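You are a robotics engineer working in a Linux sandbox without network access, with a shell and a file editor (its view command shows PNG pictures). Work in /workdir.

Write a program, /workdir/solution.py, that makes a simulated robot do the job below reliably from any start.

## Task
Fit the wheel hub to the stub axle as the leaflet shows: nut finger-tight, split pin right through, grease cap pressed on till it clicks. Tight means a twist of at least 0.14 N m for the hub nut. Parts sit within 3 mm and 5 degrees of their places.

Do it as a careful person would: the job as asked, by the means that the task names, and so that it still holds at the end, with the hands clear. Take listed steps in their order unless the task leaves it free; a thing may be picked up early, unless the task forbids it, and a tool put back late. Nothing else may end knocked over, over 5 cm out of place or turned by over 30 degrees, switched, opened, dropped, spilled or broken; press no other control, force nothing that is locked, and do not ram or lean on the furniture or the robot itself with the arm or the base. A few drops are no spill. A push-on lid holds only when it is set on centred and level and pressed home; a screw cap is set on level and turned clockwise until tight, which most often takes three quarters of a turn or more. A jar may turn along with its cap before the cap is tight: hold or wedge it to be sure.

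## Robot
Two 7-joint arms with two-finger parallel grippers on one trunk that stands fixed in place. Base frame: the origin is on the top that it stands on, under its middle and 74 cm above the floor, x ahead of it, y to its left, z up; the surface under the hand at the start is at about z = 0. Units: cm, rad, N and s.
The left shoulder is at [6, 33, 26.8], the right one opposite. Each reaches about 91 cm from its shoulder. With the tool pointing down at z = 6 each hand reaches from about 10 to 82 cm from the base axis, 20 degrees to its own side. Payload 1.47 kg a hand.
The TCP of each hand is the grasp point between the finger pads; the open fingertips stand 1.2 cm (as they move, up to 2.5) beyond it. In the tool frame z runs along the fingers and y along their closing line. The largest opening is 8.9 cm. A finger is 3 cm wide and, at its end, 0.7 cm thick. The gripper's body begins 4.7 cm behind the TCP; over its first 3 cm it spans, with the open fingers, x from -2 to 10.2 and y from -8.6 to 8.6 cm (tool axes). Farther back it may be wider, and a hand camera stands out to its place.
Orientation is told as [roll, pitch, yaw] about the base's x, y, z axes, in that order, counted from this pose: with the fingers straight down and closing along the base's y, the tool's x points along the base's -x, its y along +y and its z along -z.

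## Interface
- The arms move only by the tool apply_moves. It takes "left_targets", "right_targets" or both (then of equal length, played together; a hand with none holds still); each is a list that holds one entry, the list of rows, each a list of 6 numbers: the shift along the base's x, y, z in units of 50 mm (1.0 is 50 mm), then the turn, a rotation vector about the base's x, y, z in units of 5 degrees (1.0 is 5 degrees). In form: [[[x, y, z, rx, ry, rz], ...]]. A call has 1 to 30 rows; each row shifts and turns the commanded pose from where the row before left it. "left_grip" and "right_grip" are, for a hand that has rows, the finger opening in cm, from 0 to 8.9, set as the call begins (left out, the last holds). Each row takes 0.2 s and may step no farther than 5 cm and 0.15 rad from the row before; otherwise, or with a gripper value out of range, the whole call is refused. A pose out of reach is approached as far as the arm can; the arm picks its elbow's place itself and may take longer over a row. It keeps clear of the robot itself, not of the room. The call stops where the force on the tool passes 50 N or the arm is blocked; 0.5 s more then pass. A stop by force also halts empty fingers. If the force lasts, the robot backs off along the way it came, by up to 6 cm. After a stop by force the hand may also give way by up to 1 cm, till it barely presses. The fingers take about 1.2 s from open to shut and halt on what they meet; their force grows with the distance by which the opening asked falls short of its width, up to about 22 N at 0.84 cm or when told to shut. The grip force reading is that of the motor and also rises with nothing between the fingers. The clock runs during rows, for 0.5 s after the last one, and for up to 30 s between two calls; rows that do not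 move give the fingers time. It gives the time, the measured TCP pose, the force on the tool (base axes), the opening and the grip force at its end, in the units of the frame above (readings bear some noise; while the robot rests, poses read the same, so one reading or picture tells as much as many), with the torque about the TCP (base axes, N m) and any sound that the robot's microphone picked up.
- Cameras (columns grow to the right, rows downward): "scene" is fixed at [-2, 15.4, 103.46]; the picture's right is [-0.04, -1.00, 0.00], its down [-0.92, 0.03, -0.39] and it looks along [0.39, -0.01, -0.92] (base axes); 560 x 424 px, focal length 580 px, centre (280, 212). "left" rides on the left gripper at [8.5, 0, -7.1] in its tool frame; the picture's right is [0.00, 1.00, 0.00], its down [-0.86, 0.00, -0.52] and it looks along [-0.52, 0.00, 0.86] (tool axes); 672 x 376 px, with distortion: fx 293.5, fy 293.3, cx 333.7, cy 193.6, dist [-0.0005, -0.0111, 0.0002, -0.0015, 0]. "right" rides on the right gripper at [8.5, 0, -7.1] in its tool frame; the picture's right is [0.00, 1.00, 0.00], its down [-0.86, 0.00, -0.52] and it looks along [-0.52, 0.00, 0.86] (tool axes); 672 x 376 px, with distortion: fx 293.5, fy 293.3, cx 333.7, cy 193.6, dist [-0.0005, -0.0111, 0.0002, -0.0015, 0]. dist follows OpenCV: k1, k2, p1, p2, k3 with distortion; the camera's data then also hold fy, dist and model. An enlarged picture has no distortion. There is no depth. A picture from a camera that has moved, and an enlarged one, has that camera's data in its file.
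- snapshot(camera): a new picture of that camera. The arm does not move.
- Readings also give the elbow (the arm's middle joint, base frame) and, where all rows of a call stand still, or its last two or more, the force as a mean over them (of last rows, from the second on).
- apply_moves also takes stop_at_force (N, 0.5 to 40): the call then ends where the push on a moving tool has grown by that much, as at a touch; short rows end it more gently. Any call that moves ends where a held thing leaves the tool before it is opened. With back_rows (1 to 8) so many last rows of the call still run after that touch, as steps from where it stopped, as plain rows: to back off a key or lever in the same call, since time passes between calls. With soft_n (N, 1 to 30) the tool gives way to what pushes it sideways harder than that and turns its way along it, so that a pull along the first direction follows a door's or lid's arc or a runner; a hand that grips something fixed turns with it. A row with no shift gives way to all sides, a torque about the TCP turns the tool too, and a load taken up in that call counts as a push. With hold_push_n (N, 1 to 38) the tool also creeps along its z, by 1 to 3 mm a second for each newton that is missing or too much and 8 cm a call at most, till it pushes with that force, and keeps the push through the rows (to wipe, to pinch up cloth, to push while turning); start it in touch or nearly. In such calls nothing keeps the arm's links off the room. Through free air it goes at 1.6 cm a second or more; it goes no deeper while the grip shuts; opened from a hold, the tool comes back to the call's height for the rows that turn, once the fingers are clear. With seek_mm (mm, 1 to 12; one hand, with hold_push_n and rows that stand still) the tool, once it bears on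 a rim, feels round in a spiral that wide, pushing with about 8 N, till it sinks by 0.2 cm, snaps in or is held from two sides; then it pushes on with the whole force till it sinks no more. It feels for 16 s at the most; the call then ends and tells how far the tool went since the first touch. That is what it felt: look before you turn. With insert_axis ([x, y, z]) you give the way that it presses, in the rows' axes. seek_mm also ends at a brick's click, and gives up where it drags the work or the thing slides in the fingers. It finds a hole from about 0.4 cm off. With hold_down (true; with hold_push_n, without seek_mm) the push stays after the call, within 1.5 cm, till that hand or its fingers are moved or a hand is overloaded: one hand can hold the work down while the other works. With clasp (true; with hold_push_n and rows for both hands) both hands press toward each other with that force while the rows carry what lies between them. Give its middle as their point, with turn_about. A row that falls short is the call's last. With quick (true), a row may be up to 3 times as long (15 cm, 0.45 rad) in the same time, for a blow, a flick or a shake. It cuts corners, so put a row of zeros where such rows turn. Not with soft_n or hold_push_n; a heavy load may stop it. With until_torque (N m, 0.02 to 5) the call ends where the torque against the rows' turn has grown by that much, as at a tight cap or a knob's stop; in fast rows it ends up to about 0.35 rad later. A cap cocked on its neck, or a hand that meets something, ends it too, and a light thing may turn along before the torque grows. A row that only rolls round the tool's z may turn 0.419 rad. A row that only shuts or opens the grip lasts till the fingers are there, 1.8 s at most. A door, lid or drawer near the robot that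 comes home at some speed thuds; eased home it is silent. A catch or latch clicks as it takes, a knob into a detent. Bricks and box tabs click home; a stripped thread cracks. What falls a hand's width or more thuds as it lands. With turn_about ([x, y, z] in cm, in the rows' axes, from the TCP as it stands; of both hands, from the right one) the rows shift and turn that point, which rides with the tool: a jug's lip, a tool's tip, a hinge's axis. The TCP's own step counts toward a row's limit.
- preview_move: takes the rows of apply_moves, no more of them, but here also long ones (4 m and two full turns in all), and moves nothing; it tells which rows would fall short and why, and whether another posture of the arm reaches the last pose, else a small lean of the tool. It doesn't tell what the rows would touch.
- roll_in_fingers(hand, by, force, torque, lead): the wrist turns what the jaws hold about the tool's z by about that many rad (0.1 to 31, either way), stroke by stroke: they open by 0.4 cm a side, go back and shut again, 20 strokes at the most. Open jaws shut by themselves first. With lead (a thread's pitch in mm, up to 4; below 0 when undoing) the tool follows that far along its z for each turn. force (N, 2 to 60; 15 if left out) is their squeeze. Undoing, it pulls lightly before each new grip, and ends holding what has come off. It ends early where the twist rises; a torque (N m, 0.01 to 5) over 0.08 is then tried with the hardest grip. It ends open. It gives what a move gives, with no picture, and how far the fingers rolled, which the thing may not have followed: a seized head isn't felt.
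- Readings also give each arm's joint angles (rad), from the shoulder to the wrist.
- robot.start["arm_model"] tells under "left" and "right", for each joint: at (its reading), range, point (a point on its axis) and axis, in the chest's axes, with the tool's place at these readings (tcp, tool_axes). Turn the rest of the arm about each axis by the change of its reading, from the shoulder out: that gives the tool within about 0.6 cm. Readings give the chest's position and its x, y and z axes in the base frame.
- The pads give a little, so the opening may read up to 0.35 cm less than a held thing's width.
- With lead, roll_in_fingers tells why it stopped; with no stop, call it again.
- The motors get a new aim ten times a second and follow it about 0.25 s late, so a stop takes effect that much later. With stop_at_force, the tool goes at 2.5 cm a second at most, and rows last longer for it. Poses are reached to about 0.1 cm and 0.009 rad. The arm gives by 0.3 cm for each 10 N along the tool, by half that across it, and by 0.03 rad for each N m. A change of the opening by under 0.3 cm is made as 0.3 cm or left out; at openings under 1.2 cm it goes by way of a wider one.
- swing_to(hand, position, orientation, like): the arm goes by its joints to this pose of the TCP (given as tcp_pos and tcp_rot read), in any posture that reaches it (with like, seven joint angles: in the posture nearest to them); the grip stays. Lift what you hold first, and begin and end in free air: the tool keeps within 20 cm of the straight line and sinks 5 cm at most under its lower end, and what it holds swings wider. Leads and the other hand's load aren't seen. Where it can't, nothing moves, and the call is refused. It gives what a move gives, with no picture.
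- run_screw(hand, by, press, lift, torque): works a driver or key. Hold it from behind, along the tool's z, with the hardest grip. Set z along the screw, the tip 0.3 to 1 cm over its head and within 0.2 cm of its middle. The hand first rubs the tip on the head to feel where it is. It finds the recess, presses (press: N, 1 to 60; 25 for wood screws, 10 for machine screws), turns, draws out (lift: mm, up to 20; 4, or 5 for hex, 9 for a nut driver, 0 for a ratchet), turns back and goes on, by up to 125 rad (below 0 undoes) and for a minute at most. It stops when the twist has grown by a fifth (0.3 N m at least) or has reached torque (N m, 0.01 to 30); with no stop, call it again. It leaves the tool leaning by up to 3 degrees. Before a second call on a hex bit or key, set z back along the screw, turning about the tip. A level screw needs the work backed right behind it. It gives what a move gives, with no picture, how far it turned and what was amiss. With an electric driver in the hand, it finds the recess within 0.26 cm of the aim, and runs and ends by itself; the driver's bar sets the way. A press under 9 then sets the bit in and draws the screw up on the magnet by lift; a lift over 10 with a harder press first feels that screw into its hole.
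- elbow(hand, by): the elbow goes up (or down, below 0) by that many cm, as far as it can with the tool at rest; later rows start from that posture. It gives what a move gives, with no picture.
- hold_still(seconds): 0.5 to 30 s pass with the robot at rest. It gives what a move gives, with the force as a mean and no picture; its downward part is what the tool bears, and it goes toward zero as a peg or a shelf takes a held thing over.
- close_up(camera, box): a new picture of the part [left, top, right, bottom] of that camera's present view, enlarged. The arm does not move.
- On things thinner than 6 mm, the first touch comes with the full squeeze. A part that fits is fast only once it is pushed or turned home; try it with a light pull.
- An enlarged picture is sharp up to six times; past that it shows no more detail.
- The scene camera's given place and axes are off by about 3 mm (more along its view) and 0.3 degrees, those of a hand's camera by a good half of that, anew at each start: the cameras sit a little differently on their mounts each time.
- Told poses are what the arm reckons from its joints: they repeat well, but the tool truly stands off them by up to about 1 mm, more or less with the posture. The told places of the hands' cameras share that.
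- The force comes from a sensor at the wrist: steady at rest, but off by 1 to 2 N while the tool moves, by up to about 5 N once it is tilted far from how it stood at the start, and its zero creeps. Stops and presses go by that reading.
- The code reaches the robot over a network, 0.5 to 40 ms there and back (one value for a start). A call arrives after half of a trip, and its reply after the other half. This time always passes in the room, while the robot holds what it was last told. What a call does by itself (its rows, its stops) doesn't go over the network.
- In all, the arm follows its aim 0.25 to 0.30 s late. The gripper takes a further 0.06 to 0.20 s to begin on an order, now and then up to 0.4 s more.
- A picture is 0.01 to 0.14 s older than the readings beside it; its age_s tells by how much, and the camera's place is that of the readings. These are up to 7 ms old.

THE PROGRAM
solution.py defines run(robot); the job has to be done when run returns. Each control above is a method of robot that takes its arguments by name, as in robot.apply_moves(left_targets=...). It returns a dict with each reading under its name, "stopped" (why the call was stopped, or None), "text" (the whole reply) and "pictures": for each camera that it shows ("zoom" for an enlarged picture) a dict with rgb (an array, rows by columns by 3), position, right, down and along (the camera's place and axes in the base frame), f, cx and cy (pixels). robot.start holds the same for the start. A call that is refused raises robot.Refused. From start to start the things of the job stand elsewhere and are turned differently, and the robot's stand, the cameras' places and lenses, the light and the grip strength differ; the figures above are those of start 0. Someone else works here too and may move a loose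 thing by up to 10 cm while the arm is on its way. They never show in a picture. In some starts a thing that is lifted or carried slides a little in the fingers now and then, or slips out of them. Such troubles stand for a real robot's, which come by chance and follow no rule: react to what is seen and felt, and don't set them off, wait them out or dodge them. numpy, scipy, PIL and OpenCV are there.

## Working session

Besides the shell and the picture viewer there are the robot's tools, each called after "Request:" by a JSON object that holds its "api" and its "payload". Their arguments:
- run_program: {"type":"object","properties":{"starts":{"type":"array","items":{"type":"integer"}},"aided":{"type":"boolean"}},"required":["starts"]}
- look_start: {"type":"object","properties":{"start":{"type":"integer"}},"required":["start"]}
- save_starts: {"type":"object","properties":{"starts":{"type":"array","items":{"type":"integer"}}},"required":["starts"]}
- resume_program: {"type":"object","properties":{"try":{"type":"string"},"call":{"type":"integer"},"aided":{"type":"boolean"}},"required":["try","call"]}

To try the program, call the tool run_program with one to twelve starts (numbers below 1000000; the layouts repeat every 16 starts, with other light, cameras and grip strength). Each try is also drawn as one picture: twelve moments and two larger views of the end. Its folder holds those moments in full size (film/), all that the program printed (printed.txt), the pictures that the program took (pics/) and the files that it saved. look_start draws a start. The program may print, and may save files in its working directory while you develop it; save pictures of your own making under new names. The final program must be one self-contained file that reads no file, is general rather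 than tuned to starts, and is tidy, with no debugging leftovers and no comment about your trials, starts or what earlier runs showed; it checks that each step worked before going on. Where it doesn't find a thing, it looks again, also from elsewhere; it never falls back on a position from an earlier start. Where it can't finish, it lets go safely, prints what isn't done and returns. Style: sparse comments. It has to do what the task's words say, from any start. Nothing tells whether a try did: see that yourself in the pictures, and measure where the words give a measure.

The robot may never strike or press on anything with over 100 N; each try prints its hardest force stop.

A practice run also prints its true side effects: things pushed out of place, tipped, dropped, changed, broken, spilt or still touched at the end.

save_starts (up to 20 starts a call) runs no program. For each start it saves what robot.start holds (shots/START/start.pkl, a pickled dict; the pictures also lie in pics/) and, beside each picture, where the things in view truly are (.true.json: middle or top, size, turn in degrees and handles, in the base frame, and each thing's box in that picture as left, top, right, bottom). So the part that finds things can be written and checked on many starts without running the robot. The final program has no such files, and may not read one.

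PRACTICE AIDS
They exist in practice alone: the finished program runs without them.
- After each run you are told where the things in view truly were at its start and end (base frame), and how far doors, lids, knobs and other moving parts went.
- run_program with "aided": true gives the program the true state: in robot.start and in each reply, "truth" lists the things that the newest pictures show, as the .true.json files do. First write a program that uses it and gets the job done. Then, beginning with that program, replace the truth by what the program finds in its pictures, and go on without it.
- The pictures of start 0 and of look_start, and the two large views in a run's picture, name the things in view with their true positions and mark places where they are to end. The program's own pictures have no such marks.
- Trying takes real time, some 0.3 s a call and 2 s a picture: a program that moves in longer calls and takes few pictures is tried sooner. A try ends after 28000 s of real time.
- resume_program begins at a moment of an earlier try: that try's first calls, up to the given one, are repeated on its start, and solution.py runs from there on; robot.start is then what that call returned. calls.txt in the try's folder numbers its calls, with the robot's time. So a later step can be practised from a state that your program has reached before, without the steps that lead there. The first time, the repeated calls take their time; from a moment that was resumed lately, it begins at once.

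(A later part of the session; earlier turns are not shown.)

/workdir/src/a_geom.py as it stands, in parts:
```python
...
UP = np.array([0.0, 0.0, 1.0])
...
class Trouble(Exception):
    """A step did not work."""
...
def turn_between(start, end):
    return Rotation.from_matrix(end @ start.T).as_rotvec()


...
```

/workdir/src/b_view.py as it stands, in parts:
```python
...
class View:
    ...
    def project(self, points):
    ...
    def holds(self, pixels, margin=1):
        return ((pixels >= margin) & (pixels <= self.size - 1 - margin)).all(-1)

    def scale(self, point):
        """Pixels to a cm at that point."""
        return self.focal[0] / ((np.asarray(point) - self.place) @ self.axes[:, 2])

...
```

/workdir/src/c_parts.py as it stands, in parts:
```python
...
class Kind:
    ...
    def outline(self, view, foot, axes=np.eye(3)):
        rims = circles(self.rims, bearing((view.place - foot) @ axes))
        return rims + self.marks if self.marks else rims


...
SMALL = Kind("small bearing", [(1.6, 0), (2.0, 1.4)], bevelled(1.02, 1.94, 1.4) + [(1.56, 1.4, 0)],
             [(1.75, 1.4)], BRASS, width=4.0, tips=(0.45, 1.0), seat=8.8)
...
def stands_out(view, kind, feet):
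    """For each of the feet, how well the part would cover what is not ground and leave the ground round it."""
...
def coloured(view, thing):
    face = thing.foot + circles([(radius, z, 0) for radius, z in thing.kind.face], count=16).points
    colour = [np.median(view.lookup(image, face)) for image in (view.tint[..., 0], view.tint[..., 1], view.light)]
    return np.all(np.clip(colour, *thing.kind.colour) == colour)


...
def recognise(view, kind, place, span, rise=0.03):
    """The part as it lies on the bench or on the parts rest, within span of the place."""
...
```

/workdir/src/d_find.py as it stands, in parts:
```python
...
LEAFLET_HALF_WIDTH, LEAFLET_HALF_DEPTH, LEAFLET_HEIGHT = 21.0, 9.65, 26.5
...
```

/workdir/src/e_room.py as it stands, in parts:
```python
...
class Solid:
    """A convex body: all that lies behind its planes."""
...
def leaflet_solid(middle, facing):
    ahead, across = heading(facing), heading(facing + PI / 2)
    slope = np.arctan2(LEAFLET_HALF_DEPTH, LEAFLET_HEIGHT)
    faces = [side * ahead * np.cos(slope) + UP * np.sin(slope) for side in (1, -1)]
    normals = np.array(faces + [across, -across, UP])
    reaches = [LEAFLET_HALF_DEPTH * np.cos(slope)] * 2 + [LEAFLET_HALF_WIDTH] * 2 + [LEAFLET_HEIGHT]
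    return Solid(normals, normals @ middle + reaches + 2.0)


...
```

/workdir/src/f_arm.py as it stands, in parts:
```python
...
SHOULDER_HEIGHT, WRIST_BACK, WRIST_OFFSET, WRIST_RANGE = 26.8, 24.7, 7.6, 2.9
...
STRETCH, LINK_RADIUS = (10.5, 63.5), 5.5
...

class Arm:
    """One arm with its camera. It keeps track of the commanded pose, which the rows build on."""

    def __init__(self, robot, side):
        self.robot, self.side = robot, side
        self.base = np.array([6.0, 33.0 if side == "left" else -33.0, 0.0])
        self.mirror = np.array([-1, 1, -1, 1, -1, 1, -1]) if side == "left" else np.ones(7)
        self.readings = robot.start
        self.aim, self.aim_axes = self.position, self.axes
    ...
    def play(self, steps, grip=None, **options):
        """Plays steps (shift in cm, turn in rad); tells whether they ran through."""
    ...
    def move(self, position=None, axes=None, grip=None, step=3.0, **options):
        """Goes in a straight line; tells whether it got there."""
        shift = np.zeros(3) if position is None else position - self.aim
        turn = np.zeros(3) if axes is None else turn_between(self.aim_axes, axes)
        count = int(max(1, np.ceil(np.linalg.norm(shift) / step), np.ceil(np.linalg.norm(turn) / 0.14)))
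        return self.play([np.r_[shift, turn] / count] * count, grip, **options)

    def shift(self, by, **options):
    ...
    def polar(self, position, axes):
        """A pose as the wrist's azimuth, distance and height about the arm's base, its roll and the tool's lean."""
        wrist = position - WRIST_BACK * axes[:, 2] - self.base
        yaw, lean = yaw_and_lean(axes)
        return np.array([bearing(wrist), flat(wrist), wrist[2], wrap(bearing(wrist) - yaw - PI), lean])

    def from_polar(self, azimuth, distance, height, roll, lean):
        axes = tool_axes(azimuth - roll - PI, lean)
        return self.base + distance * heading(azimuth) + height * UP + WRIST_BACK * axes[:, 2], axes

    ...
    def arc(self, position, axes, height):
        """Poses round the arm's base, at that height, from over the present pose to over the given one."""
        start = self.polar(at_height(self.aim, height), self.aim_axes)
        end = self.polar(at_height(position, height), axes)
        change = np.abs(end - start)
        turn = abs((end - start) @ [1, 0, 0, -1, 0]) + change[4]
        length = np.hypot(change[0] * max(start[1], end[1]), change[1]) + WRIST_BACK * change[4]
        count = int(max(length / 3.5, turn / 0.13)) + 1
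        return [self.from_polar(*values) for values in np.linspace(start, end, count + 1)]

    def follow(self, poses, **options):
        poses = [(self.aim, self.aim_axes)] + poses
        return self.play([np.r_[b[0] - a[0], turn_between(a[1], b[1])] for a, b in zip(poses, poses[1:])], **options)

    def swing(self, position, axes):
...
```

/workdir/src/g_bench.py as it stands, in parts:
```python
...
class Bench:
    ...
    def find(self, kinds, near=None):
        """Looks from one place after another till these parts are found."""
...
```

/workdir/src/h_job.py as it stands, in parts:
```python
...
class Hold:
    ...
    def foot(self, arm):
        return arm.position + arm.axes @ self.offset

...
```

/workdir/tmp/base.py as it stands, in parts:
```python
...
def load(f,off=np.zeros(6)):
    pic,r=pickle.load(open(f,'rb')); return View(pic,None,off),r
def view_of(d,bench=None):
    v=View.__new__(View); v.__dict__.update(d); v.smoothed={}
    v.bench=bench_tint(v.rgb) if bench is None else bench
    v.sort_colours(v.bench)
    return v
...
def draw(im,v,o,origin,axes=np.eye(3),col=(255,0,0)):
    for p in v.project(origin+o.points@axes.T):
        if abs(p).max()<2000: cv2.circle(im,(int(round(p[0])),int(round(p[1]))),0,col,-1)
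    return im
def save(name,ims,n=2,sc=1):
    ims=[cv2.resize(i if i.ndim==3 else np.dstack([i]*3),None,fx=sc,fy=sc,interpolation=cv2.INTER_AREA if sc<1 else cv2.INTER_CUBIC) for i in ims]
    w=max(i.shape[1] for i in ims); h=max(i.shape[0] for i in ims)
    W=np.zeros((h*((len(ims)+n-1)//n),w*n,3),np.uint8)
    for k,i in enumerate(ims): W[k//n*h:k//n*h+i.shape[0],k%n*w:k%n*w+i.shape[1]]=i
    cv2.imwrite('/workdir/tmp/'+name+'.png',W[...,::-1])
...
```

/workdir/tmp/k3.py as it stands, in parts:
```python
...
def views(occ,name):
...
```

```bash
cd /workdir && cat src/g_bench.py src/h_job.py; cat dev/log.py mk.sh
```

```text
# ---------------------------------------------------------------- getting about and finding things

class Bench:
    """What is known of the bench, and the ways of the arms over it."""

    def __init__(self, robot):
        self.arms = [Arm(robot, side) for side in ("left", "right")]
        self.axle, self.hole = None, 0.0
        self.room, self.stack, self.rest = list(CAMERA_MAST), [], []
        self.loose, self.to_fit = {}, list(ORDER)
        self.load = np.zeros((0, 3))

    def other(self, arm):
        return self.arms[arm is self.arms[0]]

    def obstacles(self, arm, without=None):
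        loose = [solid_of(thing) for thing in self.loose.values() if thing is not without]
        rest = self.rest if without is None or without.foot[2] < RIB_TOP / 2 else []
        return self.room + self.stack + loose + rest + self.other(arm).solids()

    def travel(self, position, axes, grip=None):
        """Rises as far as needed, goes round to the pose and comes down on it."""
        arm = self.arm
        solids = self.obstacles(arm)
        points = np.vstack([hand_points([arm.opening, grip or arm.opening]), self.load])
        lowest = max(arm.aim[2], position[2])
        ways = [arm.arc(position, axes, height) for height in np.arange(lowest, max(lowest + 1, 42), 3.0)]
        gaps = [min(arm.clearance(*pose, points, solids) for pose in way[1:]) for way in ways]
        enough = min(1.5, max(gaps) - 0.2)
        way = next(way for way, gap in zip(ways, gaps) if gap >= enough)
        there = way[0][0][2] - arm.aim[2] < 0.1 or arm.move(way[0][0])
        there = there and arm.follow(way[1:], grip=grip)
        if there:
            arm.straighten()
        if not (there and (arm.at(position, axes, 0.15) or arm.move(position, axes))):
            raise Trouble(f"the {arm.side} arm was held up on its way")

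    def park(self):
        self.travel(self.arm.home, tool_axes(self.arm.outward_yaw(self.arm.home)))

    def use(self, arm):
        """Hands the work over to that arm."""
        if arm is not self.arm:
            self.park()
            self.arm = arm
        if arm.axle is None:
            arm.straighten()
            self.calibrate()

    def find_fixtures(self):
        """Draws both arms back, then finds the axle, the leaflet and the wall."""
        for arm in self.arms:
            arm.move(arm.home)
        views = []
        for yaw, lean in ((0, 0), (0, -0.3), (0.6, -0.1), (-0.6, -0.1)):
            for arm in self.arms:
                if views[1:] and not arm.move(arm.home, tool_axes(yaw, lean)):
                    arm.swing(arm.home, tool_axes(yaw, lean))
                views.append(arm.snapshot())
            if self.find_axle(views[-2:]) and self.find_leaflet(views):
                break
        else:
            raise Trouble("the stub axle and its leaflet were not found")
        before = self.axle + 10 * heading(self.hole + PI / 2)
        self.arm = min(self.arms, key=lambda arm: flat(before - arm.base))
        self.use(self.arm)

    def find_axle(self, views):
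        for guess in plate_candidates(views):
            if self.axle is None:
                _, arm = max(zip(views, self.arms), key=lambda pair: pair[0].prospect(guess))
                foot, hole, quality = fit_axle(arm.close_up(guess + 5 * UP, 11), guess)
                if quality > 0.5:
                    self.axle, self.hole = foot, hole
        return self.axle is not None

    def find_leaflet(self, views):
        """Also settles the way of the pin: from the right, as one faces the leaflet."""
        middle, facing, quality = fit_leaflet(views, self.axle)
        if quality < 0.12:
            return False
        self.hole = facing - PI / 2 + wrap(self.hole - facing + PI / 2, PI)
        out = heading(self.hole + PI / 2)
        back_edge = min(np.percentile(view.onto(np.argwhere(view.bare)[:, ::-1], 0) @ out, 0.5) for view in views[:2])
        wall = np.clip(back_edge, middle @ out - 20, middle @ out - LEAFLET_HALF_DEPTH)
        self.room += [leaflet_solid(middle, facing), Solid(out[None], np.array([wall + 1]))]
        return True

    def calibrate(self):
        """Looks at the axle from several sides to learn where it is for this arm and how the camera sits."""
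        arm, views = self.arm, []
        for roll, height in ((0.0, 23), (1.9, 17.5), (0.8, 22), (0.0, 17.5), (-1.9, 17.5), (-0.8, 22)):
            self.travel(self.axle + height * UP, tool_axes(arm.outward_yaw(self.axle) - roll), WIDE_OPEN)
            views.append(arm.close_up(self.axle + 8 * UP, 5.5))
        axle = adjust(views, self.axle, self.hole)[1]
        axle[2] = self.touch(axle + AXLE_TOP * UP) - AXLE_TOP
        arm.mount_error, arm.axle, turn = adjust(views, axle, self.hole)
        self.axle, self.hole = at_height(arm.axle, 0), self.hole + turn
        self.stack[:4] = [upright(self.axle, [6.0] * 4, 1.2, yaw=self.hole),
                          upright(self.axle, [4.6, 5.0] * 2, 4.3, yaw=self.hole),
                          column(self.axle, 1.4, 9.0), column(self.axle, 0.9, AXLE_TOP)]
        arm.shift(3 * UP, grip=WIDE_OPEN)

    def touch(self, point):
        """The height at which the shut fingertips meet something at about that point."""
        arm = self.arm
        yaw = yaw_and_lean(arm.aim_axes)[0]
        arm.move(at_height(point, max(arm.aim[2], point[2] + 5)), tool_axes(yaw))
        arm.grip(0)
        arm.move(point + (tip_reach(0) + 0.7) * UP)
        if arm.shift(-1.4 * UP, step=0.1, stop_at_force=2.5):
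            raise Trouble("nothing was felt under the fingertips")
        return arm.position[2] - tip_reach(0)

    def viewpoints(self, near):
        """Places to look from: over where a thing was, over the axle, then along the bench with either arm."""
        along, out = heading(self.hole), heading(self.hole + PI / 2)
        first = self.arm
        if near is not None:
            for roll in (0.0, 2.0, -2.0):
                yaw = first.outward_yaw(near) - roll
                yield first, at_height(near - 5 * heading(yaw), 27), tool_axes(yaw)
        for arm in (first, self.other(first)):
            for place in (0 * UP, 22 * along + 8 * out, -22 * along + 8 * out, 42 * along + 10 * out, -42 * along + 10 * out):
                for roll in (-2.36, -0.79, 0.79, 2.36):
                    yield arm, self.axle + place + 33 * UP, tool_axes(arm.outward_yaw(self.axle + place) - roll)

    def find(self, kinds, near=None):
        """Looks from one place after another till these parts are found."""
        for arm, position, axes in self.viewpoints(near):
            if all(kind in self.loose for kind in kinds):
                break
            points = hand_points([WIDE_OPEN])
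            if arm.can_take(position, axes) and arm.clearance(position, axes, points, self.obstacles(arm)) > 1:
                try:
                    self.use(arm)
                    self.travel(position, axes, WIDE_OPEN)
                except Trouble:
                    continue
                self.look_round()
        missing = [kind.name for kind in kinds if kind not in self.loose]
        if missing:
            raise Trouble("not found: " + ", ".join(missing))

    def look_round(self):
        """Takes a close look at everything in view that is not known yet."""
        arm = self.arm
        known = self.room[:-1] + self.stack + [solid_of(thing) for thing in self.loose.values()]
        known += [column(each.base, 7.0, 30) for each in self.arms]
        if all(kind in self.loose or kind not in self.to_fit for kind in (WASHER, PIN)):
            known += self.rest
        for middle, size in unexplained(arm.snapshot(), known):
            view = arm.close_up(middle, size + 2.5)
            self.note_rest(view)
            things = [recognise(view, kind, middle, size + 1.5) for kind in self.to_fit]
            taken = []
            for thing in sorted(things, key=lambda thing: -thing.quality):
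                taken_up = any(flat(thing.middle - other.middle) < max(thing.radius, other.radius) for other in taken)
                if thing.quality > 0.42 and not taken_up:
                    taken.append(thing)
                    self.note(thing)

    def note(self, thing):
        for other in list(self.loose.values()):
            if other.kind is not thing.kind and flat(thing.middle - other.middle) < max(thing.radius, other.radius):
                if other.quality > thing.quality:
                    return
                del self.loose[other.kind]
        if thing.kind not in self.loose or thing.quality > self.loose[thing.kind].quality - 0.15:
            self.loose[thing.kind] = thing

    def note_rest(self, view):
        blue = ndimage.binary_opening(view.blue, iterations=2)
        if blue.sum() > 500:
            places = view.onto(np.argwhere(blue)[::5, ::-1], 0.6)
            middle, sides, degrees = cv2.minAreaRect(places[:, :2].astype(np.float32))
            if 8 < max(sides) < 13:
                self.rest = [upright(at_height(middle, 0), np.tile(sides, 2) / 2, RIB_TOP, yaw=np.radians(degrees))]


# ---------------------------------------------------------------- taking and holding

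FINGER_HALF_WIDTH, PALM, HOVER = 1.5, 4.4, 7.0


@dataclass
class Grasp:
    """A way to take a part; turn counts from the part's yaw where that matters, shift goes towards the camera."""
    arm: Arm
    turn: float
    lean: float
    shift: float

    def yaw(self, thing):
        return self.turn + (thing.yaw if thing.kind.marks else 0)

    def slant(self):
        """How much higher than their lowest corner the fingertips cross the part."""
        return (FINGER_HALF_WIDTH + self.shift * np.sign(self.lean)) * abs(np.sin(self.lean))

    def pose(self, thing):
        kind, axes = thing.kind, tool_axes(self.yaw(thing), self.lean)
        crossing = thing.foot + (kind.tips[0] + self.slant()) * UP
        return crossing + axes @ [self.shift, 0, -tip_reach(kind.squeeze or kind.width)], axes

    def resembles(self, other):
        return self.arm is other.arm and self.lean == other.lean and abs(wrap(self.turn - other.turn)) < 0.6


def grasps(arm, kind):
    """The ways to take such a part, each with what speaks against it."""
    if kind is PIN:
        ways = [(0, 0, 1.25), (PI, 0, -1.25), (0, -0.15, 1.25), (PI, 0.15, -1.25)]
    else:
        turns = np.arange(0, 2 * PI, PI / 2 if kind is HUB else PI / 36)
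        shifts = (0,) if kind is HUB else (0, 0.4, 0.8, -0.4, -0.8)
        ways = product(turns, (0, 0.1, 0.2, 0.3, 0.4, -0.12), shifts)
    for way in ways:
        grasp = Grasp(arm, *way)
        if kind.tips[0] + grasp.slant() <= kind.tips[1]:
            askew = abs(wrap(grasp.turn, PI / 3)) if kind is NUT else 0.3 * grasp.turn if kind is PIN else 0
            yield 8 * abs(grasp.lean) + (kind is not PIN) * abs(grasp.shift) + 2 * askew, grasp


def open_for(kind):
    return kind.width + (1.2 if kind.radius < 2.6 or kind is HUB else 1.5)


@dataclass
class Hold:
    """How a part sits in the hand: its foot and its axes in the tool's frame."""
    kind: Kind
    offset: np.ndarray
    axes: np.ndarray

    def foot(self, arm):
        return arm.position + arm.axes @ self.offset

    def tool_pose(self, foot, yaw):
        """Where the tool has to be for the part to stand upright there."""
        axes = turned(UP * yaw) @ self.axes.T
        return foot - axes @ self.offset, axes

    def points(self):
        if self.kind is PIN:
            return self.offset + LEGS.points[::6] @ self.axes.T
        return self.offset + circles([(radius, z, 0) for radius, z in self.kind.profile], count=16).points @ self.axes.T


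def measure_hold(arm, hold):
    """Looks at the part between the fingers; gives the hold as it is now, or None where the part does not show."""
    kind, foot, axes = hold.kind, hold.foot(arm), arm.axes @ hold.axes
    centre = foot + axes @ [EYE_TO_MIDDLE * (kind is PIN), 0, kind.height * 0.6]
    view = arm.close_up(centre, max(kind.radius, 2.0) + 0.8)
    ahead, across, down = arm.axes.T
    outline = kind.outline(view, foot, axes)
    if kind.squeeze:
        squash = arm.opening / kind.width
        shape = hold.axes.T @ np.diag([1 + 0.3 * (1 - squash), squash, 1]) @ hold.axes
        outline = Outline(outline.points @ shape, outline.tangents @ shape)
    sink = 0.02 if kind is PIN else 1.0
    best = 0, None, None
    for pitch in (0,) if kind is PIN else (0, 0.12, -0.12, 0.3, -0.3):
        pitched, found = turned(across * pitch) @ axes, foot
        rims = outline if kind is PIN or not kind.marks else circles(kind.rims, bearing((view.place - foot) @ axes))
        for span, step in ((1.2, 0.1), (0.1, 0.03)):
            feet = lattice(found, (span, min(span, sink)), step, ahead, down)
            found = feet[search(view, rims, feet, 0.6 * step, pitched).argmax()]
        if kind.marks:
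            turns = np.linspace(-0.2, 0.2, 21) if kind in (PIN, HUB) else np.arange(-0.5, 0.5, 0.03) * kind.period
            pitched = max((pitched @ turned(UP * turn) for turn in turns),
                          key=lambda turn: search(view, kind.marks, [found], 0.04, turn)[0])
            outline = kind.outline(view, found, pitched)

        def pose(v):
            return found + arm.axes @ v[:3], turned(across * v[3]) @ pitched @ turned(UP * v[4])

        spread = [1, 0.06, sink, 0.005 if kind is PIN else 0.1, 0.1 if kind.marks else 1e-4]
        fitted = pose(fit(view, outline, pose, spread, (0.08, 0.05, 0.03, 0.02))[0])
        best = max(best, (sharpness(view, outline, *fitted), *fitted), key=lambda entry: entry[0])
        if best[0] > 0.6:
            break
    quality, foot, axes = best
    return Hold(kind, arm.axes.T @ (foot - arm.position), arm.axes.T @ axes) if quality > 0.3 else None


# ---------------------------------------------------------------- the job

NUT_SEAT, THREAD_LEAD, TIGHT = 10.7, 0.15, 0.27
HUB_TOP = HUB.seat + HUB.height
PIN_PAST_MIDDLE = 0.16


class Job(Bench):
    def __init__(self, robot):
        super().__init__(robot)
        self.way_back = None

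    def plan_grasp(self, thing, tried):
        """The best way to take the thing, with either arm."""
        kind, ways = thing.kind, []
        for arm in self.arms:
            outward = arm.outward_yaw(thing.foot)
            for cost, grasp in grasps(arm, kind):
                roll = abs(wrap(outward - grasp.yaw(thing)))
                cost += 0.15 * roll + 3 * sum(grasp.resembles(other) for other in tried)
                ways.append((cost + (0 if arm is self.arm else 1.5 if arm.axle is not None else 2.5), grasp))
        points = hand_points([open_for(kind), kind.width])
        solids = {arm: self.obstacles(arm, thing) for arm in self.arms}
        if self.arm.position[2] < 50:
            solids[self.other(self.arm)][-1] = column(self.arm.home, 11.0, 110, 57)
        least, best = np.inf, None
        for cost, grasp in sorted(ways, key=lambda way: way[0]):
            if cost >= least:
< truncated lines 318-371 >
...ER * down)
            del self.loose[kind]
            raise Trouble(f"the hand could not get at the {kind.name}")
        if not through:
            arm.shift(-max(draw_in + 0.04, 0) * down * (kind is not PIN))
            if feel:
                thing.foot[2] -= short * abs(down[2])
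        elif feel:
            arm.move(position)
        arm.grip(kind.squeeze)
        del self.loose[kind]
        self.way_back = arm.aim, arm.aim_axes
        offset = arm.axes.T @ (thing.foot - arm.position) * [1, 0, 1]
        hold = Hold(kind, offset, arm.axes.T @ turned(UP * (thing.yaw if kind.marks else grasp.yaw(thing))))
        if not arm.holding() or not -0.8 < arm.opening - (kind.squeeze or kind.width) < 0.5:
            arm.grip(open_for(kind))
            arm.shift(-HOVER * down)
            raise Trouble(f"the fingers missed the {kind.name}")
        self.load = hold.points()
        if not arm.shift(-HOVER * down, step=1.5):
            raise Trouble(f"the {kind.name} could not be lifted")
        return hold

    def put_back(self):
        """Sets down what the hand holds, where it came from if that can be reached, and lets go."""
        arm = self.arm
        if self.way_back and arm.holding():
            position, axes = self.way_back
            try:
                self.travel(position - HOVER * axes[:, 2], axes)
                arm.move(position, step=0.3, stop_at_force=3)
            except Trouble:
                arm.move(at_height(arm.aim, 2.5), step=0.5, stop_at_force=3)
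            arm.grip(arm.opening + 1.2)
            arm.shift(-HOVER * arm.axes[:, 2])
        self.way_back, self.load = None, np.zeros((0, 3))

    def bring(self, hold, place, yaws):
        """Brings the part to place(yaw) at the best of the yaws and measures it there; gives the hold and the yaw."""
        arm = self.arm
        points = hand_points([open_for(hold.kind)])

        def cost(yaw):
            position, axes = hold.tool_pose(place(yaw), yaw)
            gap = arm.clearance(at_height(position, 11), axes, points, self.room)
            return yaws[yaw] + 0.3 * abs(arm.polar(position, axes)[3]) + max(0, 2 - gap) + 50 * (not arm.can_take(position, axes))

        yaw = min(yaws, key=cost)
        self.travel(*hold.tool_pose(place(yaw), yaw))
        for _ in range(3):
            before, hold = hold, measure_hold(arm, hold) if arm.holding() else None
            if hold is None:
                raise Trouble(f"the {before.kind.name} is not in the hand as it should be")
            position, axes = hold.tool_pose(place(yaw), yaw)
            close = arm.at(position, axes, 0.4)
            arm.move(position, axes, step=0.5)
            if close:
                break
        return hold, yaw

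    def lower(self, hold, yaw):
        """Threads the part down the axle as far as it and the hand can go, giving way where it catches."""
        arm, kind = self.arm, hold.kind
        position, axes = hold.tool_pose(arm.axle + (kind.seat - 0.3) * UP, yaw)
        position[2] = max(position[2], arm.axle[2] + AXLE_TOP - PALM)
        if kind in (SMALL, WASHER):
            position[2] = max(position[2], arm.axle[2] + HUB_TOP + 0.08 - (hand_points([arm.opening]) @ axes[2]).min())
        free = arm.reading("ft_force")
        for attempt in range(8):
            if arm.move(position, step=0.3, stop_at_force=4):
                return
            if not arm.holding():
                raise Trouble(f"the {kind.name} slipped from the fingers")
            if arm.position[2] < position[2] + 0.5 and (attempt or hold.foot(arm)[2] < arm.axle[2] + kind.seat + 0.2):
                return
            sideways = (arm.reading("ft_force") - free) * [1, 1, 0]
            nudge = 0.02 * sideways if flat(sideways) > 1 else 0.04 * attempt * heading(2.4 * attempt)
            position = at_height(arm.position + nudge, position[2])
            arm.move(at_height(position, arm.position[2] + 0.25))
        if hold.foot(arm)[2] > arm.axle[2] + kind.seat + 2.5:
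            arm.move(at_height(arm.aim, AXLE_TOP + 1 - (axes @ hold.offset)[2]), step=0.5)
            raise Trouble(f"the {kind.name} does not go down the axle")

    def let_go(self, kind, opening=None):
        self.arm.grip(opening or kind.width + 0.9)
        self.way_back, self.load = None, np.zeros((0, 3))
        self.arm.move(at_height(self.arm.aim, 19), step=1.5)

    def on_axle(self, kind, seat):
        """The part as it shows on the axle, at its seat or above."""
        arm = self.arm
        view = arm.close_up(arm.axle + (seat + kind.height) * UP, kind.radius + 1.0)
        feet = arm.axle + np.outer(np.arange(seat - 0.15, seat + 2.5, 0.04), UP)
        scores = search(view, circles(kind.rims, bearing(view.place - arm.axle)), feet, 0.04)
        things = [settle(view, kind, foot, 0.1) for foot in (arm.axle + seat * UP, feet[scores.argmax()])]
        return things[things[1].quality > things[0].quality + 0.05]

    def seated(self, thing, seat):
        miss = thing.foot - self.arm.axle - seat * UP
        return thing.quality > 0.25 and flat(miss) < 0.25 and abs(miss[2]) < 0.22

    def slide_on(self, kind, tried):
        """Takes the part, threads it on to the axle and checks that it sits."""
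        hold = self.pick(kind, tried)
        yaws = {self.hole + turn: 0 for turn in np.arange(0, 2 * PI - 0.1, kind.period or PI / 2)}
        hold, yaw = self.bring(hold, lambda _: self.arm.axle + (AXLE_TOP + 0.8) * UP, yaws)
        self.lower(hold, yaw)
        self.let_go(kind)
        thing = self.on_axle(kind, kind.seat)
        if not self.seated(thing, kind.seat):
            raise Trouble(f"the {kind.name} does not sit in its place")
        return thing

    def tighten(self, nut):
        """Runs the nut down stroke by stroke, then turns it on until the twist is well over what is asked."""
        arm = self.arm
        position, points = arm.axle + (NUT_SEAT + 0.35 + tip_reach(NUT.width)) * UP, hand_points([3.5])
        outward = arm.outward_yaw(arm.axle)
        rolls = np.linspace(-WRIST_RANGE, WRIST_RANGE, 30)
        clear = [arm.clearance(position, tool_axes(outward - roll), points, self.room) > 0 for roll in rolls]
        runs, _ = ndimage.label(clear)
        first, last = rolls[runs == np.bincount(runs, clear).argmax()][[0, -1]] + [0.1, -0.1]
        roll = first + (outward - nut.yaw - first) % NUT.period
        self.travel(position + 3 * UP, tool_axes(outward - roll), 3.5)
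        if not arm.move(position, step=0.4, stop_at_force=4):
            raise Trouble("the fingers do not get round the hub nut")
        total, full = 0.0, 2 * PI * (NUT.seat - NUT_SEAT) / THREAD_LEAD
        while total < 1.6 * full:
            arm.grip(0)
            if not arm.holding():
                raise Trouble("the fingers missed the hub nut")
            slack, stroke = arm.reading("moment")[2], last - roll
            free = arm.roll(-stroke, 0.4 if total + stroke < 0.85 * full else 0.15,
                            -THREAD_LEAD * stroke / (2 * PI), until_torque=0.12)
            tight = not free and self.nip_up(slack)
            now = roll + stroke + wrap(outward - yaw_and_lean(arm.axes)[0] - roll - stroke)
            total += max(now - roll, 0.5)
            arm.grip(3.5)
            if tight:
                arm.move(at_height(arm.aim, 19), step=1.5)
                return
            roll = first + (now - first) % NUT.period
            arm.roll(now - roll, rise=position[2] - arm.aim[2])
            if not arm.at(position, tool_axes(outward - roll), 0.1):
                arm.move(position, tool_axes(outward - roll))
        raise Trouble("the hub nut does not come tight")

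    def nip_up(self, slack):
        arm = self.arm
        for _ in range(12):
            arm.play([[0, 0, 0, 0, 0, -0.05]] + [np.zeros(6)] * 2)
            twist = arm.reading("moment")[2] - slack
            if twist > TIGHT or twist < 0.06:
                break
        return twist > 0.18

    def fit_nut(self, tried):
        nut = self.slide_on(NUT, tried)
        for _ in range(3):
            self.tighten(nut)
            nut = self.on_axle(NUT, NUT_SEAT)
            if self.seated(nut, NUT_SEAT):
                return nut
        raise Trouble("the hub nut is not down on its washer")

    def fit_pin(self, tried):
        hold = self.pick(PIN, tried)
        arm = self.arm

        def eye(yaw, past, height=HOLE_HEIGHT):
            return arm.axle + (past - EYE_TO_MIDDLE) * heading(yaw) + (height - PIN.height / 2) * UP

        hold, yaw = self.bring(hold, lambda yaw: eye(yaw, -4.0, HOLE_HEIGHT + 1.2), {self.hole: 0, self.hole + PI: 5})
        aside = heading(yaw + PI / 2)
        for up, left in ((0, 0), (0.15, 0), (-0.15, 0), (0, 0.13), (0, -0.13), (0.3, 0), (-0.28, 0)):
            miss = up * UP + left * aside
            arm.move(*hold.tool_pose(eye(yaw, -3.5) + miss, yaw), step=0.5)
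            if arm.move(*hold.tool_pose(eye(yaw, -1.0) + miss, yaw), step=0.15, stop_at_force=4):
                break
        else:
            arm.move(*hold.tool_pose(eye(yaw, -4.0), yaw), step=0.5)
            raise Trouble("the split pin does not go into its hole")
        arm.move(*hold.tool_pose(eye(yaw, PIN_PAST_MIDDLE) + miss, yaw), step=0.12, stop_at_force=4)
        arm.shift(-0.13 * UP)
        self.let_go(PIN, 1.8)
        return Thing(PIN, eye(yaw, PIN_PAST_MIDDLE), yaw)

    def fit_cap(self, tried):
        cap = self.slide_on(CAP, tried)
        arm = self.arm
        self.touch(arm.axle + (CAP.seat + CAP.height) * UP)
        for force in (12, 22, 32, 38):
            arm.play([np.zeros(6)] * 10, hold_push_n=force)
            clicked = any(sound in arm.readings["text"] for sound in ("snap", "click"))
            if clicked:
                break
        arm.shift(5 * UP, step=1.5)
        if not clicked:
            raise Trouble("the grease cap did not click home")
        return cap

    def fit(self, kind):
        special = {NUT: self.fit_nut, PIN: self.fit_pin, CAP: self.fit_cap}
        tried = []
        for attempts_left in reversed(range(6)):
            try:
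                thing = special[kind](tried) if kind in special else self.slide_on(kind, tried)
                break
            except Trouble:
                self.put_back()
                if not attempts_left:
                    raise
        self.stack.append(solid_of(thing))
        self.to_fit.remove(kind)


def run(robot):
    job = Job(robot)
    try:
        job.find_fixtures()
        job.find(ORDER)
        for kind in ORDER:
            job.fit(kind)
    except Trouble as trouble:
        print(f"Stopped: {trouble}. Not fitted: {', '.join(kind.name for kind in job.to_fit)}.")
    try:
        job.park()
    except Trouble as trouble:
        print(f"The hand is not drawn back all the way: {trouble}.")


import pickle,functools,traceback
np.set_printoptions(precision=2,suppress=True,linewidth=200)
LOG=open('log.txt','w'); JOB=[None]; VIEWS=[]; TRUE={}
def L(*a): print(f"{JOB[0].arm.readings.get('time_s',0):6.1f}" if JOB[0] else '',*a,file=LOG,flush=True)
def short(x):
    if isinstance(x,Kind): return x.name
    if isinstance(x,Thing): return f'<{x.kind.name} {x.foot} {np.degrees(x.yaw):.1f} q{x.quality:.2f}>'
    if isinstance(x,Grasp): return f'<{x.arm.side} turn {np.degrees(x.turn):.0f} lean {x.lean} shift {x.shift}>'
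    if isinstance(x,Hold): return f'<hold {x.offset} pitch {np.degrees(np.arctan2(x.axes[0,2],-x.axes[2,2])):.1f} yaw {np.degrees(np.arctan2(x.axes[1,0],-x.axes[0,0])):.1f}>'
    if isinstance(x,(tuple,list)): return ' '.join(short(y) for y in x)
    if isinstance(x,float): return f'{x:.2f}'
    return str(x)
def state(a=None):
    a=a or JOB[0].arm; return f"p{a.position} F{a.reading('ft_force')} Mz{a.reading('moment')[2]} o{a.opening} g{a.reading('finger_force')}"
def true(kind):
    key={'grease seal':'seal','large bearing':'large','small bearing':'small','bearing spacer':'spacer'}.get(kind.name,kind.name)
    return ' '.join(f"TRUE {t['centre']} z{t['foot_top_z']} yaw {t['yaw']} tilt {t['tilt']}" for n,t in TRUE.items() if key in n)
def spy(owner,name,extra=None):
    f=getattr(owner,name) if owner else globals()[name]
    @functools.wraps(f)
    def g(*a,**k):
        try: r=f(*a,**k)
        except Trouble as e:
            if not getattr(e,'told',0): L('TROUBLE in',name,':',e,state()); print('TROUBLE',JOB[0].arm.readings.get('time_s'),e); e.told=1
            raise
        if extra is not False: L(name,'->',short(r),extra(*a) if extra else '')
        return r
    setattr(owner,name,g) if owner else globals().__setitem__(name,g)
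_init=Job.__init__
class Tap:
    def __init__(s,r): s.r=r; s.start=r.start; s.Refused=r.Refused; s.n=0
    def __getattr__(s,n):
        def call(**k):
            s.n+=1
            try: r=getattr(s.r,n)(**k)
            except s.Refused as e: L('   refused',n,str(e)[:200]); raise
            t=r.get('truth') or []
            for x in (t['things'] if isinstance(t,dict) else t): TRUE[x['name']]=x
            odd=[l[:150] for l in r['text'].split('\n') if any(w in l for w in('heard','out of reach','stopped','left the','slip'))]
            side='left' if 'left_targets' in k or k.get('hand')=='left' else 'right'
            if odd or n=='swing_to': L(f'   #{s.n}',n,r.get(side+'_tcp_pos'),'F',r.get(side+'_ft_force'),[o.replace('the force on the tool changed by as much as was asked','touch').split('; the comm')[0] for o in odd])
            return r
        return call
def init(s,robot): _init(s,Tap(robot)); JOB[0]=s
Job.__init__=init
_cu=Arm.close_up
def cu(s,*a):
    v=_cu(s,*a); VIEWS.append((s.robot.n,s.bench,s.position,s.axes,s.opening,{k:x for k,x in v.__dict__.items() if k not in('tint','bare','smoothed','rgb','blue','light')})); pickle.dump(VIEWS,open('views.pkl','wb')); return v
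Arm.close_up=cu
Q=[]
_sh=sharpness
def sharpness(*a):
    q=_sh(*a); Q.append(round(q,2)); return q
N=lambda: f'#{JOB[0].arm.robot.n}'
spy(Bench,'calibrate',lambda s:f'{s.arm.side} {s.arm.axle} {np.degrees(s.hole):.1f} {s.arm.mount_error*[1,1,1,100,100,100]}')
spy(Bench,'look_round',lambda s:f'{N()} missing {[k.name for k in s.to_fit if k not in s.loose]}')
spy(Bench,'note',lambda s,t:N()+short(t))
for n in('travel','find','touch'): spy(Bench,n,False)
spy(Job,'plan_grasp'); spy(Job,'approach',lambda s,k,t:N()+' '+true(k)); spy(Job,'pick',lambda *a:state())
spy(None,'measure_hold',lambda a,h:f'{N()} q{Q[-3:]} o{a.opening} g{a.reading("finger_force")} foot {h.foot(a)} '+true(h.kind))
spy(Job,'bring',False); spy(Job,'lower',lambda s,h,y:f'foot {h.foot(s.arm)-s.arm.axle} '+state())
spy(Job,'on_axle',lambda s,k,z:f'{N()} axle {s.arm.axle} '+true(k)); spy(Job,'nip_up',lambda *a:state()); spy(Job,'put_back',lambda s:N())
for n in('slide_on','tighten','fit_nut','fit_pin','fit_cap'): spy(Job,n,False)
spy(Job,'fit',lambda s,k:f'======== {k.name} {N()}')
#!/bin/bash
cd /workdir; cat src/*.py "$@" > solution.py; python3 -c "import ast;ast.parse(open('solution.py').read())"
```

```bash
cd /workdir && sed -n 95,185p src/h_job.py; cat tmp/base.py; ls runs/026_start38/pics | head -50
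```

```text
            outline = kind.outline(view, found, pitched)

        def pose(v):
            return found + arm.axes @ v[:3], turned(across * v[3]) @ pitched @ turned(UP * v[4])

        spread = [1, 0.06, sink, 0.005 if kind is PIN else 0.1, 0.1 if kind.marks else 1e-4]
        fitted = pose(fit(view, outline, pose, spread, (0.08, 0.05, 0.03, 0.02))[0])
        best = max(best, (sharpness(view, outline, *fitted), *fitted), key=lambda entry: entry[0])
        if best[0] > 0.6:
            break
    quality, foot, axes = best
    return Hold(kind, arm.axes.T @ (foot - arm.position), arm.axes.T @ axes) if quality > 0.3 else None


# ---------------------------------------------------------------- the job

NUT_SEAT, THREAD_LEAD, TIGHT = 10.7, 0.15, 0.27
HUB_TOP = HUB.seat + HUB.height
PIN_PAST_MIDDLE = 0.16


class Job(Bench):
    def __init__(self, robot):
        super().__init__(robot)
        self.way_back = None

    def plan_grasp(self, thing, tried):
        """The best way to take the thing, with either arm."""
        kind, ways = thing.kind, []
        for arm in self.arms:
            outward = arm.outward_yaw(thing.foot)
            for cost, grasp in grasps(arm, kind):
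                roll = abs(wrap(outward - grasp.yaw(thing)))
                cost += 0.15 * roll + 3 * sum(grasp.resembles(other) for other in tried)
                ways.append((cost + (0 if arm is self.arm else 1.5 if arm.axle is not None else 2.5), grasp))
        points = hand_points([open_for(kind), kind.width])
        solids = {arm: self.obstacles(arm, thing) for arm in self.arms}
        if self.arm.position[2] < 50:
            solids[self.other(self.arm)][-1] = column(self.arm.home, 11.0, 110, 57)
        least, best = np.inf, None
        for cost, grasp in sorted(ways, key=lambda way: way[0]):
            if cost >= least:
                break
            arm, (position, axes) = grasp.arm, grasp.pose(thing)
            hover = position - HOVER * axes[:, 2]
            if not (arm.can_take(position, axes) and arm.can_take(hover, axes)):
                continue
            crowding = 0
            for place in (position, (position + hover) / 2, hover, hover + 4 * UP, hover + 8 * UP):
                gap = arm.clearance(place, axes, points, solids[arm])
                crowding = max(crowding, np.interp(gap, [-0.6, 0, 0.3, 0.8, 2], [30, 8, 3, 0.8, 0], left=np.inf))
                if cost + crowding >= least:
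                    break
            else:
                least, best = cost + crowding, grasp
        if best is None:
            raise Trouble(f"there is no room to take the {kind.name}")
        return best

    def approach(self, kind, tried):
        """Brings the open hand over the part and looks at it closely; gives the part and the grasp."""
        place = self.arm.position
        for _ in range(5):
            self.find([kind], place)
            thing = self.loose[kind]
            grasp = self.plan_grasp(thing, tried)
            tried.append(grasp)
            self.use(grasp.arm)
            position, axes = grasp.pose(thing)
            self.travel(position - HOVER * axes[:, 2], axes, open_for(kind))
            view = self.arm.close_up(thing.middle + kind.height * 0.6 * UP, max(thing.radius, 2) + 1.3)
            seen = recognise(view, kind, thing.foot, 1.4, 0.02 if kind is PIN else 0.15)
            if seen.quality > 0.35:
                if kind.marks:
                    seen.yaw = thing.yaw + wrap(seen.yaw - thing.yaw, kind.period)
                self.loose[kind] = seen
                if flat(seen.foot - thing.foot) < 0.6 and abs(seen.yaw - thing.yaw) < 0.2:
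                    return seen, grasp
            else:
                place = self.loose.pop(kind).middle
            tried.pop()
        raise Trouble(f"the {kind.name} was not where it had been seen")

    def pick(self, kind, tried):
        thing, grasp = self.approach(kind, tried)
        arm = self.arm
        position, axes = grasp.pose(thing)
        down, draw_in = axes[:, 2], tip_reach(kind.squeeze or kind.width) - tip_reach(open_for(kind))
        if not arm.move(position - (HOVER - 1) * down, axes):
            raise Trouble(f"the hand could not get at the {kind.name}")
        feel = draw_in + 0.45 if kind.tips[0] == 0 else 0
import sys,pickle,glob,json,time
for f in ['a_geom','b_view','c_parts','d_find']: exec(open('/workdir/src/'+f+'.py').read())
np.set_printoptions(precision=3,suppress=True,linewidth=160)
def pose(r,h='right'): return np.array(r[h+'_tcp_pos']),Rotation.from_euler('xyz',r[h+'_tcp_rot']).as_matrix()@TOOL_DOWN
def load(f,off=np.zeros(6)):
    pic,r=pickle.load(open(f,'rb')); return View(pic,None,off),r
def view_of(d,bench=None):
    v=View.__new__(View); v.__dict__.update(d); v.smoothed={}
    v.bench=bench_tint(v.rgb) if bench is None else bench
    v.sort_colours(v.bench)
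    return v
def views_of(f): return [view_of(d) for d in pickle.load(open(f,'rb'))]
def truth(s):
    T={}
    for f in glob.glob(f'/workdir/shots/{s}/pics/*.true.json'):
        for t in json.load(open(f))['things']: T[t['name']]=t
    return T
def park(s): return views_of(f'/workdir/runs/02{0 if s<12 else 1}_start{s}/park.pkl')
def draw(im,v,o,origin,axes=np.eye(3),col=(255,0,0)):
    for p in v.project(origin+o.points@axes.T):
        if abs(p).max()<2000: cv2.circle(im,(int(round(p[0])),int(round(p[1]))),0,col,-1)
    return im
def save(name,ims,n=2,sc=1):
    ims=[cv2.resize(i if i.ndim==3 else np.dstack([i]*3),None,fx=sc,fy=sc,interpolation=cv2.INTER_AREA if sc<1 else cv2.INTER_CUBIC) for i in ims]
    w=max(i.shape[1] for i in ims); h=max(i.shape[0] for i in ims)
    W=np.zeros((h*((len(ims)+n-1)//n),w*n,3),np.uint8)
    for k,i in enumerate(ims): W[k//n*h:k//n*h+i.shape[0],k%n*w:k%n*w+i.shape[1]]=i
    cv2.imwrite('/workdir/tmp/'+name+'.png',W[...,::-1])
ALL=pickle.load(open('/workdir/tmp/truth.pkl','rb'))
def surveys():
    for f in sorted(glob.glob('/workdir/runs/02[34]_*/survey.pkl')):
        S=pickle.load(open(f,'rb')); s=int(f.split('start')[1].split('/')[0])
        S['views']=[(n,view_of(d,S['bench'])) for n,d in S['views']]; yield s,S
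NAMES={SEAL:'brown grease seal',LARGE:'large taper bearing',SPACER:'black bearing spacer',HUB:'wheel hub',SMALL:'small taper bearing',WASHER:'thrust washer',NUT:'hub nut',LOCK:'slotted nut lock',PIN:'split pin',RING:'orange centring ring',CAP:'grease cap'}
KIND={v:k for k,v in NAMES.items()}; SHORT={k:n for k,n in zip(ORDER,'seal large spacer hub small washer nut lock pin ring cap'.split())}
000_left.json
000_left.png
000_right.json
000_right.png
000_scene.json
000_scene.png
004_left.json
004_left.png
005_right.json
005_right.png
006_zoom.json
006_zoom.png
012_zoom.json
012_zoom.png
017_zoom.json
017_zoom.png
021_zoom.json
021_zoom.png
025_zoom.json
025_zoom.png
029_zoom.json
029_zoom.png
032_zoom.json
032_zoom.png
043_right.json
043_right.png
044_zoom.json
044_zoom.png
045_zoom.json
045_zoom.png
046_zoom.json
046_zoom.png
047_zoom.json
047_zoom.png
048_zoom.json
048_zoom.png
051_right.json
051_right.png
052_zoom.json
052_zoom.png
053_zoom.json
053_zoom.png
054_zoom.json
054_zoom.png
058_right.json
058_right.png
059_zoom.json
059_zoom.png
060_zoom.json
060_zoom.png
```

View /workdir/start0/pics/000_scene.png

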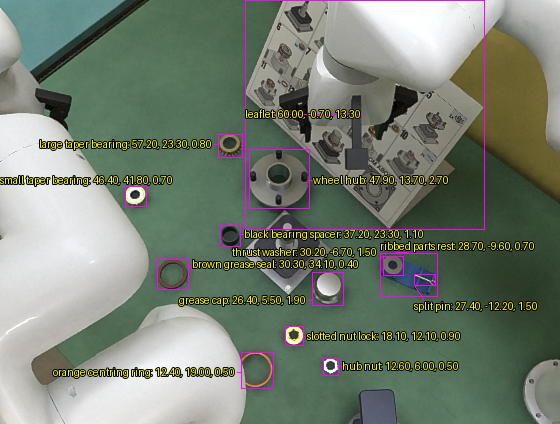

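```bash
cd /workdir && sed -n 185,200p src/h_job.py; cd dev && python3 mont.py m@0.7 3 ../runs/026_start38/pics/051_right.png ../runs/026_start38/pics/058_right.png $(ls ../runs/026_start38/pics/*_right.png | sed -n 6,9p); cat mont.py
```

```text
        feel = draw_in + 0.45 if kind.tips[0] == 0 else 0
        through = (arm.move(position - 0.5 * down, step=0.5, stop_at_force=5)
                   and arm.move(position + feel * down, step=0.12, stop_at_force=2.5))
        short = (position - arm.position) @ down + draw_in
        if not through and (not arm.stopped or short > 0.35 + draw_in):
            arm.shift(-HOVER * down)
            del self.loose[kind]
            raise Trouble(f"the hand could not get at the {kind.name}")
        if not through:
            arm.shift(-max(draw_in + 0.04, 0) * down * (kind is not PIN))
            if feel:
                thing.foot[2] -= short * abs(down[2])
        elif feel:
            arm.move(position)
        arm.grip(kind.squeeze)
        del self.loose[kind]
import sys
from PIL import Image, ImageDraw
out=sys.argv[1]; n=int(sys.argv[2]); fs=sys.argv[3:]
sc=1.0
if '@' in out: out,sc=out.split('@'); sc=float(sc)
ims=[Image.open(f).convert('RGB') for f in fs]
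if sc!=1: ims=[i.resize((int(i.width*sc),int(i.height*sc)),Image.LANCZOS) for i in ims]
w=max(i.width for i in ims); h=max(i.height for i in ims)
W=Image.new('RGB',(w*n,h*((len(ims)+n-1)//n)))
for k,(i,f) in enumerate(zip(ims,fs)):
    ImageDraw.Draw(i).text((2,2),f.split('/')[-1][:-4],fill=(255,255,0))
    W.paste(i,((k%n)*w,(k//n)*h))
W.save('/workdir/tmp/'+out+'.png')
```

View /workdir/tmp/m.png

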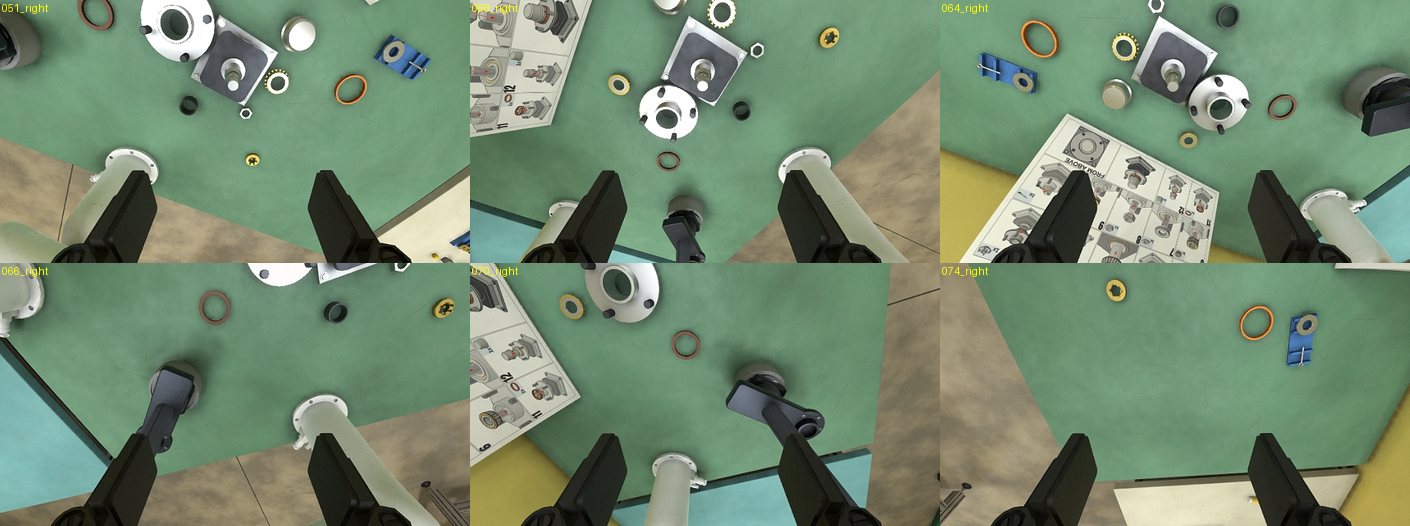

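```bash
cd /workdir && ls runs/026_start38/pics/*.png | xargs -n1 basename | tr '\n' ' '; cat >> tmp/base.py <<'EOF'

from PIL import Image
for f in ['e_room']: exec(open('/workdir/src/'+f+'.py').read())
def run_views(run):
    """views of a logged run: list of (call no, view, tcp, axes, opening)"""
    d=glob.glob(f'/workdir/runs/{run}*')[0]
    V=pickle.load(open(d+'/views.pkl','rb')); fs=sorted(glob.glob(d+'/pics/*_zoom.png'))
    out={}
    for (n,bench,p,ax,o,dd),f in zip(V,fs):
        out[n]=(f,bench,p,ax,o,dd)
    return out
def get(V,n):
    f,bench,p,ax,o,dd=V[n]; dd=dict(dd); dd['rgb']=np.array(Image.open(f).convert('RGB')); return view_of(dd,bench)
EOF
cat > tmp/t20.py <<'EOF'
exec(open('/workdir/tmp/base.py').read())
V=run_views('026_start38'); print(list(V))
ims=[]
for n in V:
    v=get(V,n); p=np.array([37.8,0.9,0.7])
    if n>33 and v.holds(v.project(p)):
        t=recognise(v,SMALL,p,2.5); print(n,t.foot,t.quality,coloured(v,t),stands_out(v,SMALL,t.foot[None]),v.scale(p))
        ims.append(draw(v.rgb.copy(),v,SMALL.outline(v,t.foot),t.foot))
save('m',ims[:4])
EOF
python3 tmp/t20.py
```

```text
000_left.png 000_right.png 000_scene.png 004_left.png 005_right.png 006_zoom.png 012_zoom.png 017_zoom.png 021_zoom.png 025_zoom.png 029_zoom.png 032_zoom.png 043_right.png 044_zoom.png 045_zoom.png 046_zoom.png 047_zoom.png 048_zoom.png 051_right.png 052_zoom.png 053_zoom.png 054_zoom.png 058_right.png 059_zoom.png 060_zoom.png 064_right.png 066_right.png 070_right.png 074_right.png 077_right.png 080_right.png 083_right.png 087_right.png 089_right.png 093_right.png 096_right.png [5, 10, 14, 17, 21, 24, 27, 36, 37, 38, 39, 40, 43, 44, 45, 49, 50]
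49 [37.692  0.802 -0.007] 0.63699347 True [0.804] 21.354792312354192
```

```bash
cd /workdir && python3 - <<'EOF'
import re
def sub(f,a,b):
    s=open(f).read(); assert s.count(a)==1,(f,a,s.count(a)); open(f,'w').write(s.replace(a,b))
sub('src/e_room.py','''    normals = np.array(faces + [across, -across, UP])
    reaches = [LEAFLET_HALF_DEPTH * np.cos(slope)] * 2 + [LEAFLET_HALF_WIDTH] * 2 + [LEAFLET_HEIGHT]
    return Solid(normals, normals @ middle + reaches + 2.0)''','''    normals = np.array(faces + [across, -across, UP, -UP])
    reaches = [LEAFLET_HALF_DEPTH * np.cos(slope)] * 2 + [LEAFLET_HALF_WIDTH] * 2 + [LEAFLET_HEIGHT, -1.0]
    return Solid(normals, normals @ middle + reaches + 1.2)''')
sub('src/f_arm.py','''        return [self.from_polar(*values) for values in np.linspace(start, end, count + 1)]

    def follow(self, poses, **options):
        poses = [(self.aim, self.aim_axes)] + poses
        return self.play([np.r_[b[0] - a[0], turn_between(a[1], b[1])] for a, b in zip(poses, poses[1:])], **options)
''','''        way = np.linspace(start, end, count + 1)
        ceiling = SHOULDER_HEIGHT + np.sqrt(np.maximum((STRETCH[1] - 1) ** 2 - (way[:, 1] - WRIST_OFFSET) ** 2, 0))
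        ends = [self.polar(self.aim, self.aim_axes)[2], self.polar(position, axes)[2]]
        way[:, 2] = np.minimum(way[:, 2], np.maximum(ceiling, min(ends)))
        return [self.from_polar(*values) for values in way]

    def follow(self, poses, **options):
        poses = [(self.aim, self.aim_axes)] + poses
        return self.play([step for a, b in zip(poses, poses[1:]) for step in steps_between(*a, *b, 4.5)], **options)
''')
sub('src/f_arm.py','''        shift = np.zeros(3) if position is None else position - self.aim
        turn = np.zeros(3) if axes is None else turn_between(self.aim_axes, axes)
        count = int(max(1, np.ceil(np.linalg.norm(shift) / step), np.ceil(np.linalg.norm(turn) / 0.14)))
        return self.play([np.r_[shift, turn] / count] * count, grip, **options)
''','''        end = self.aim if position is None else position, self.aim_axes if axes is None else axes
        return self.play(steps_between(self.aim, self.aim_axes, *end, step), grip, **options)
''')
sub('src/f_arm.py','''class Arm:''','''def steps_between(start, start_axes, end, end_axes, step):
    shift, turn = end - start, turn_between(start_axes, end_axes)
    count = int(max(1, np.ceil(np.linalg.norm(shift) / step), np.ceil(np.linalg.norm(turn) / 0.14)))
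    return [np.r_[shift, turn] / count] * count


class Arm:''')
sub('src/g_bench.py','''        missing = [kind.name for kind in kinds if kind not in self.loose]
        if missing:
            raise Trouble("not found: " + ", ".join(missing))
''','')
sub('src/h_job.py','''            self.find([kind], place)
''','''            self.find([kind], place)
            if kind not in self.loose:
                raise Trouble(f"the {kind.name} was not found")
''')
EOF
./mk.sh dev/log.py
```

```text
(no output)
```

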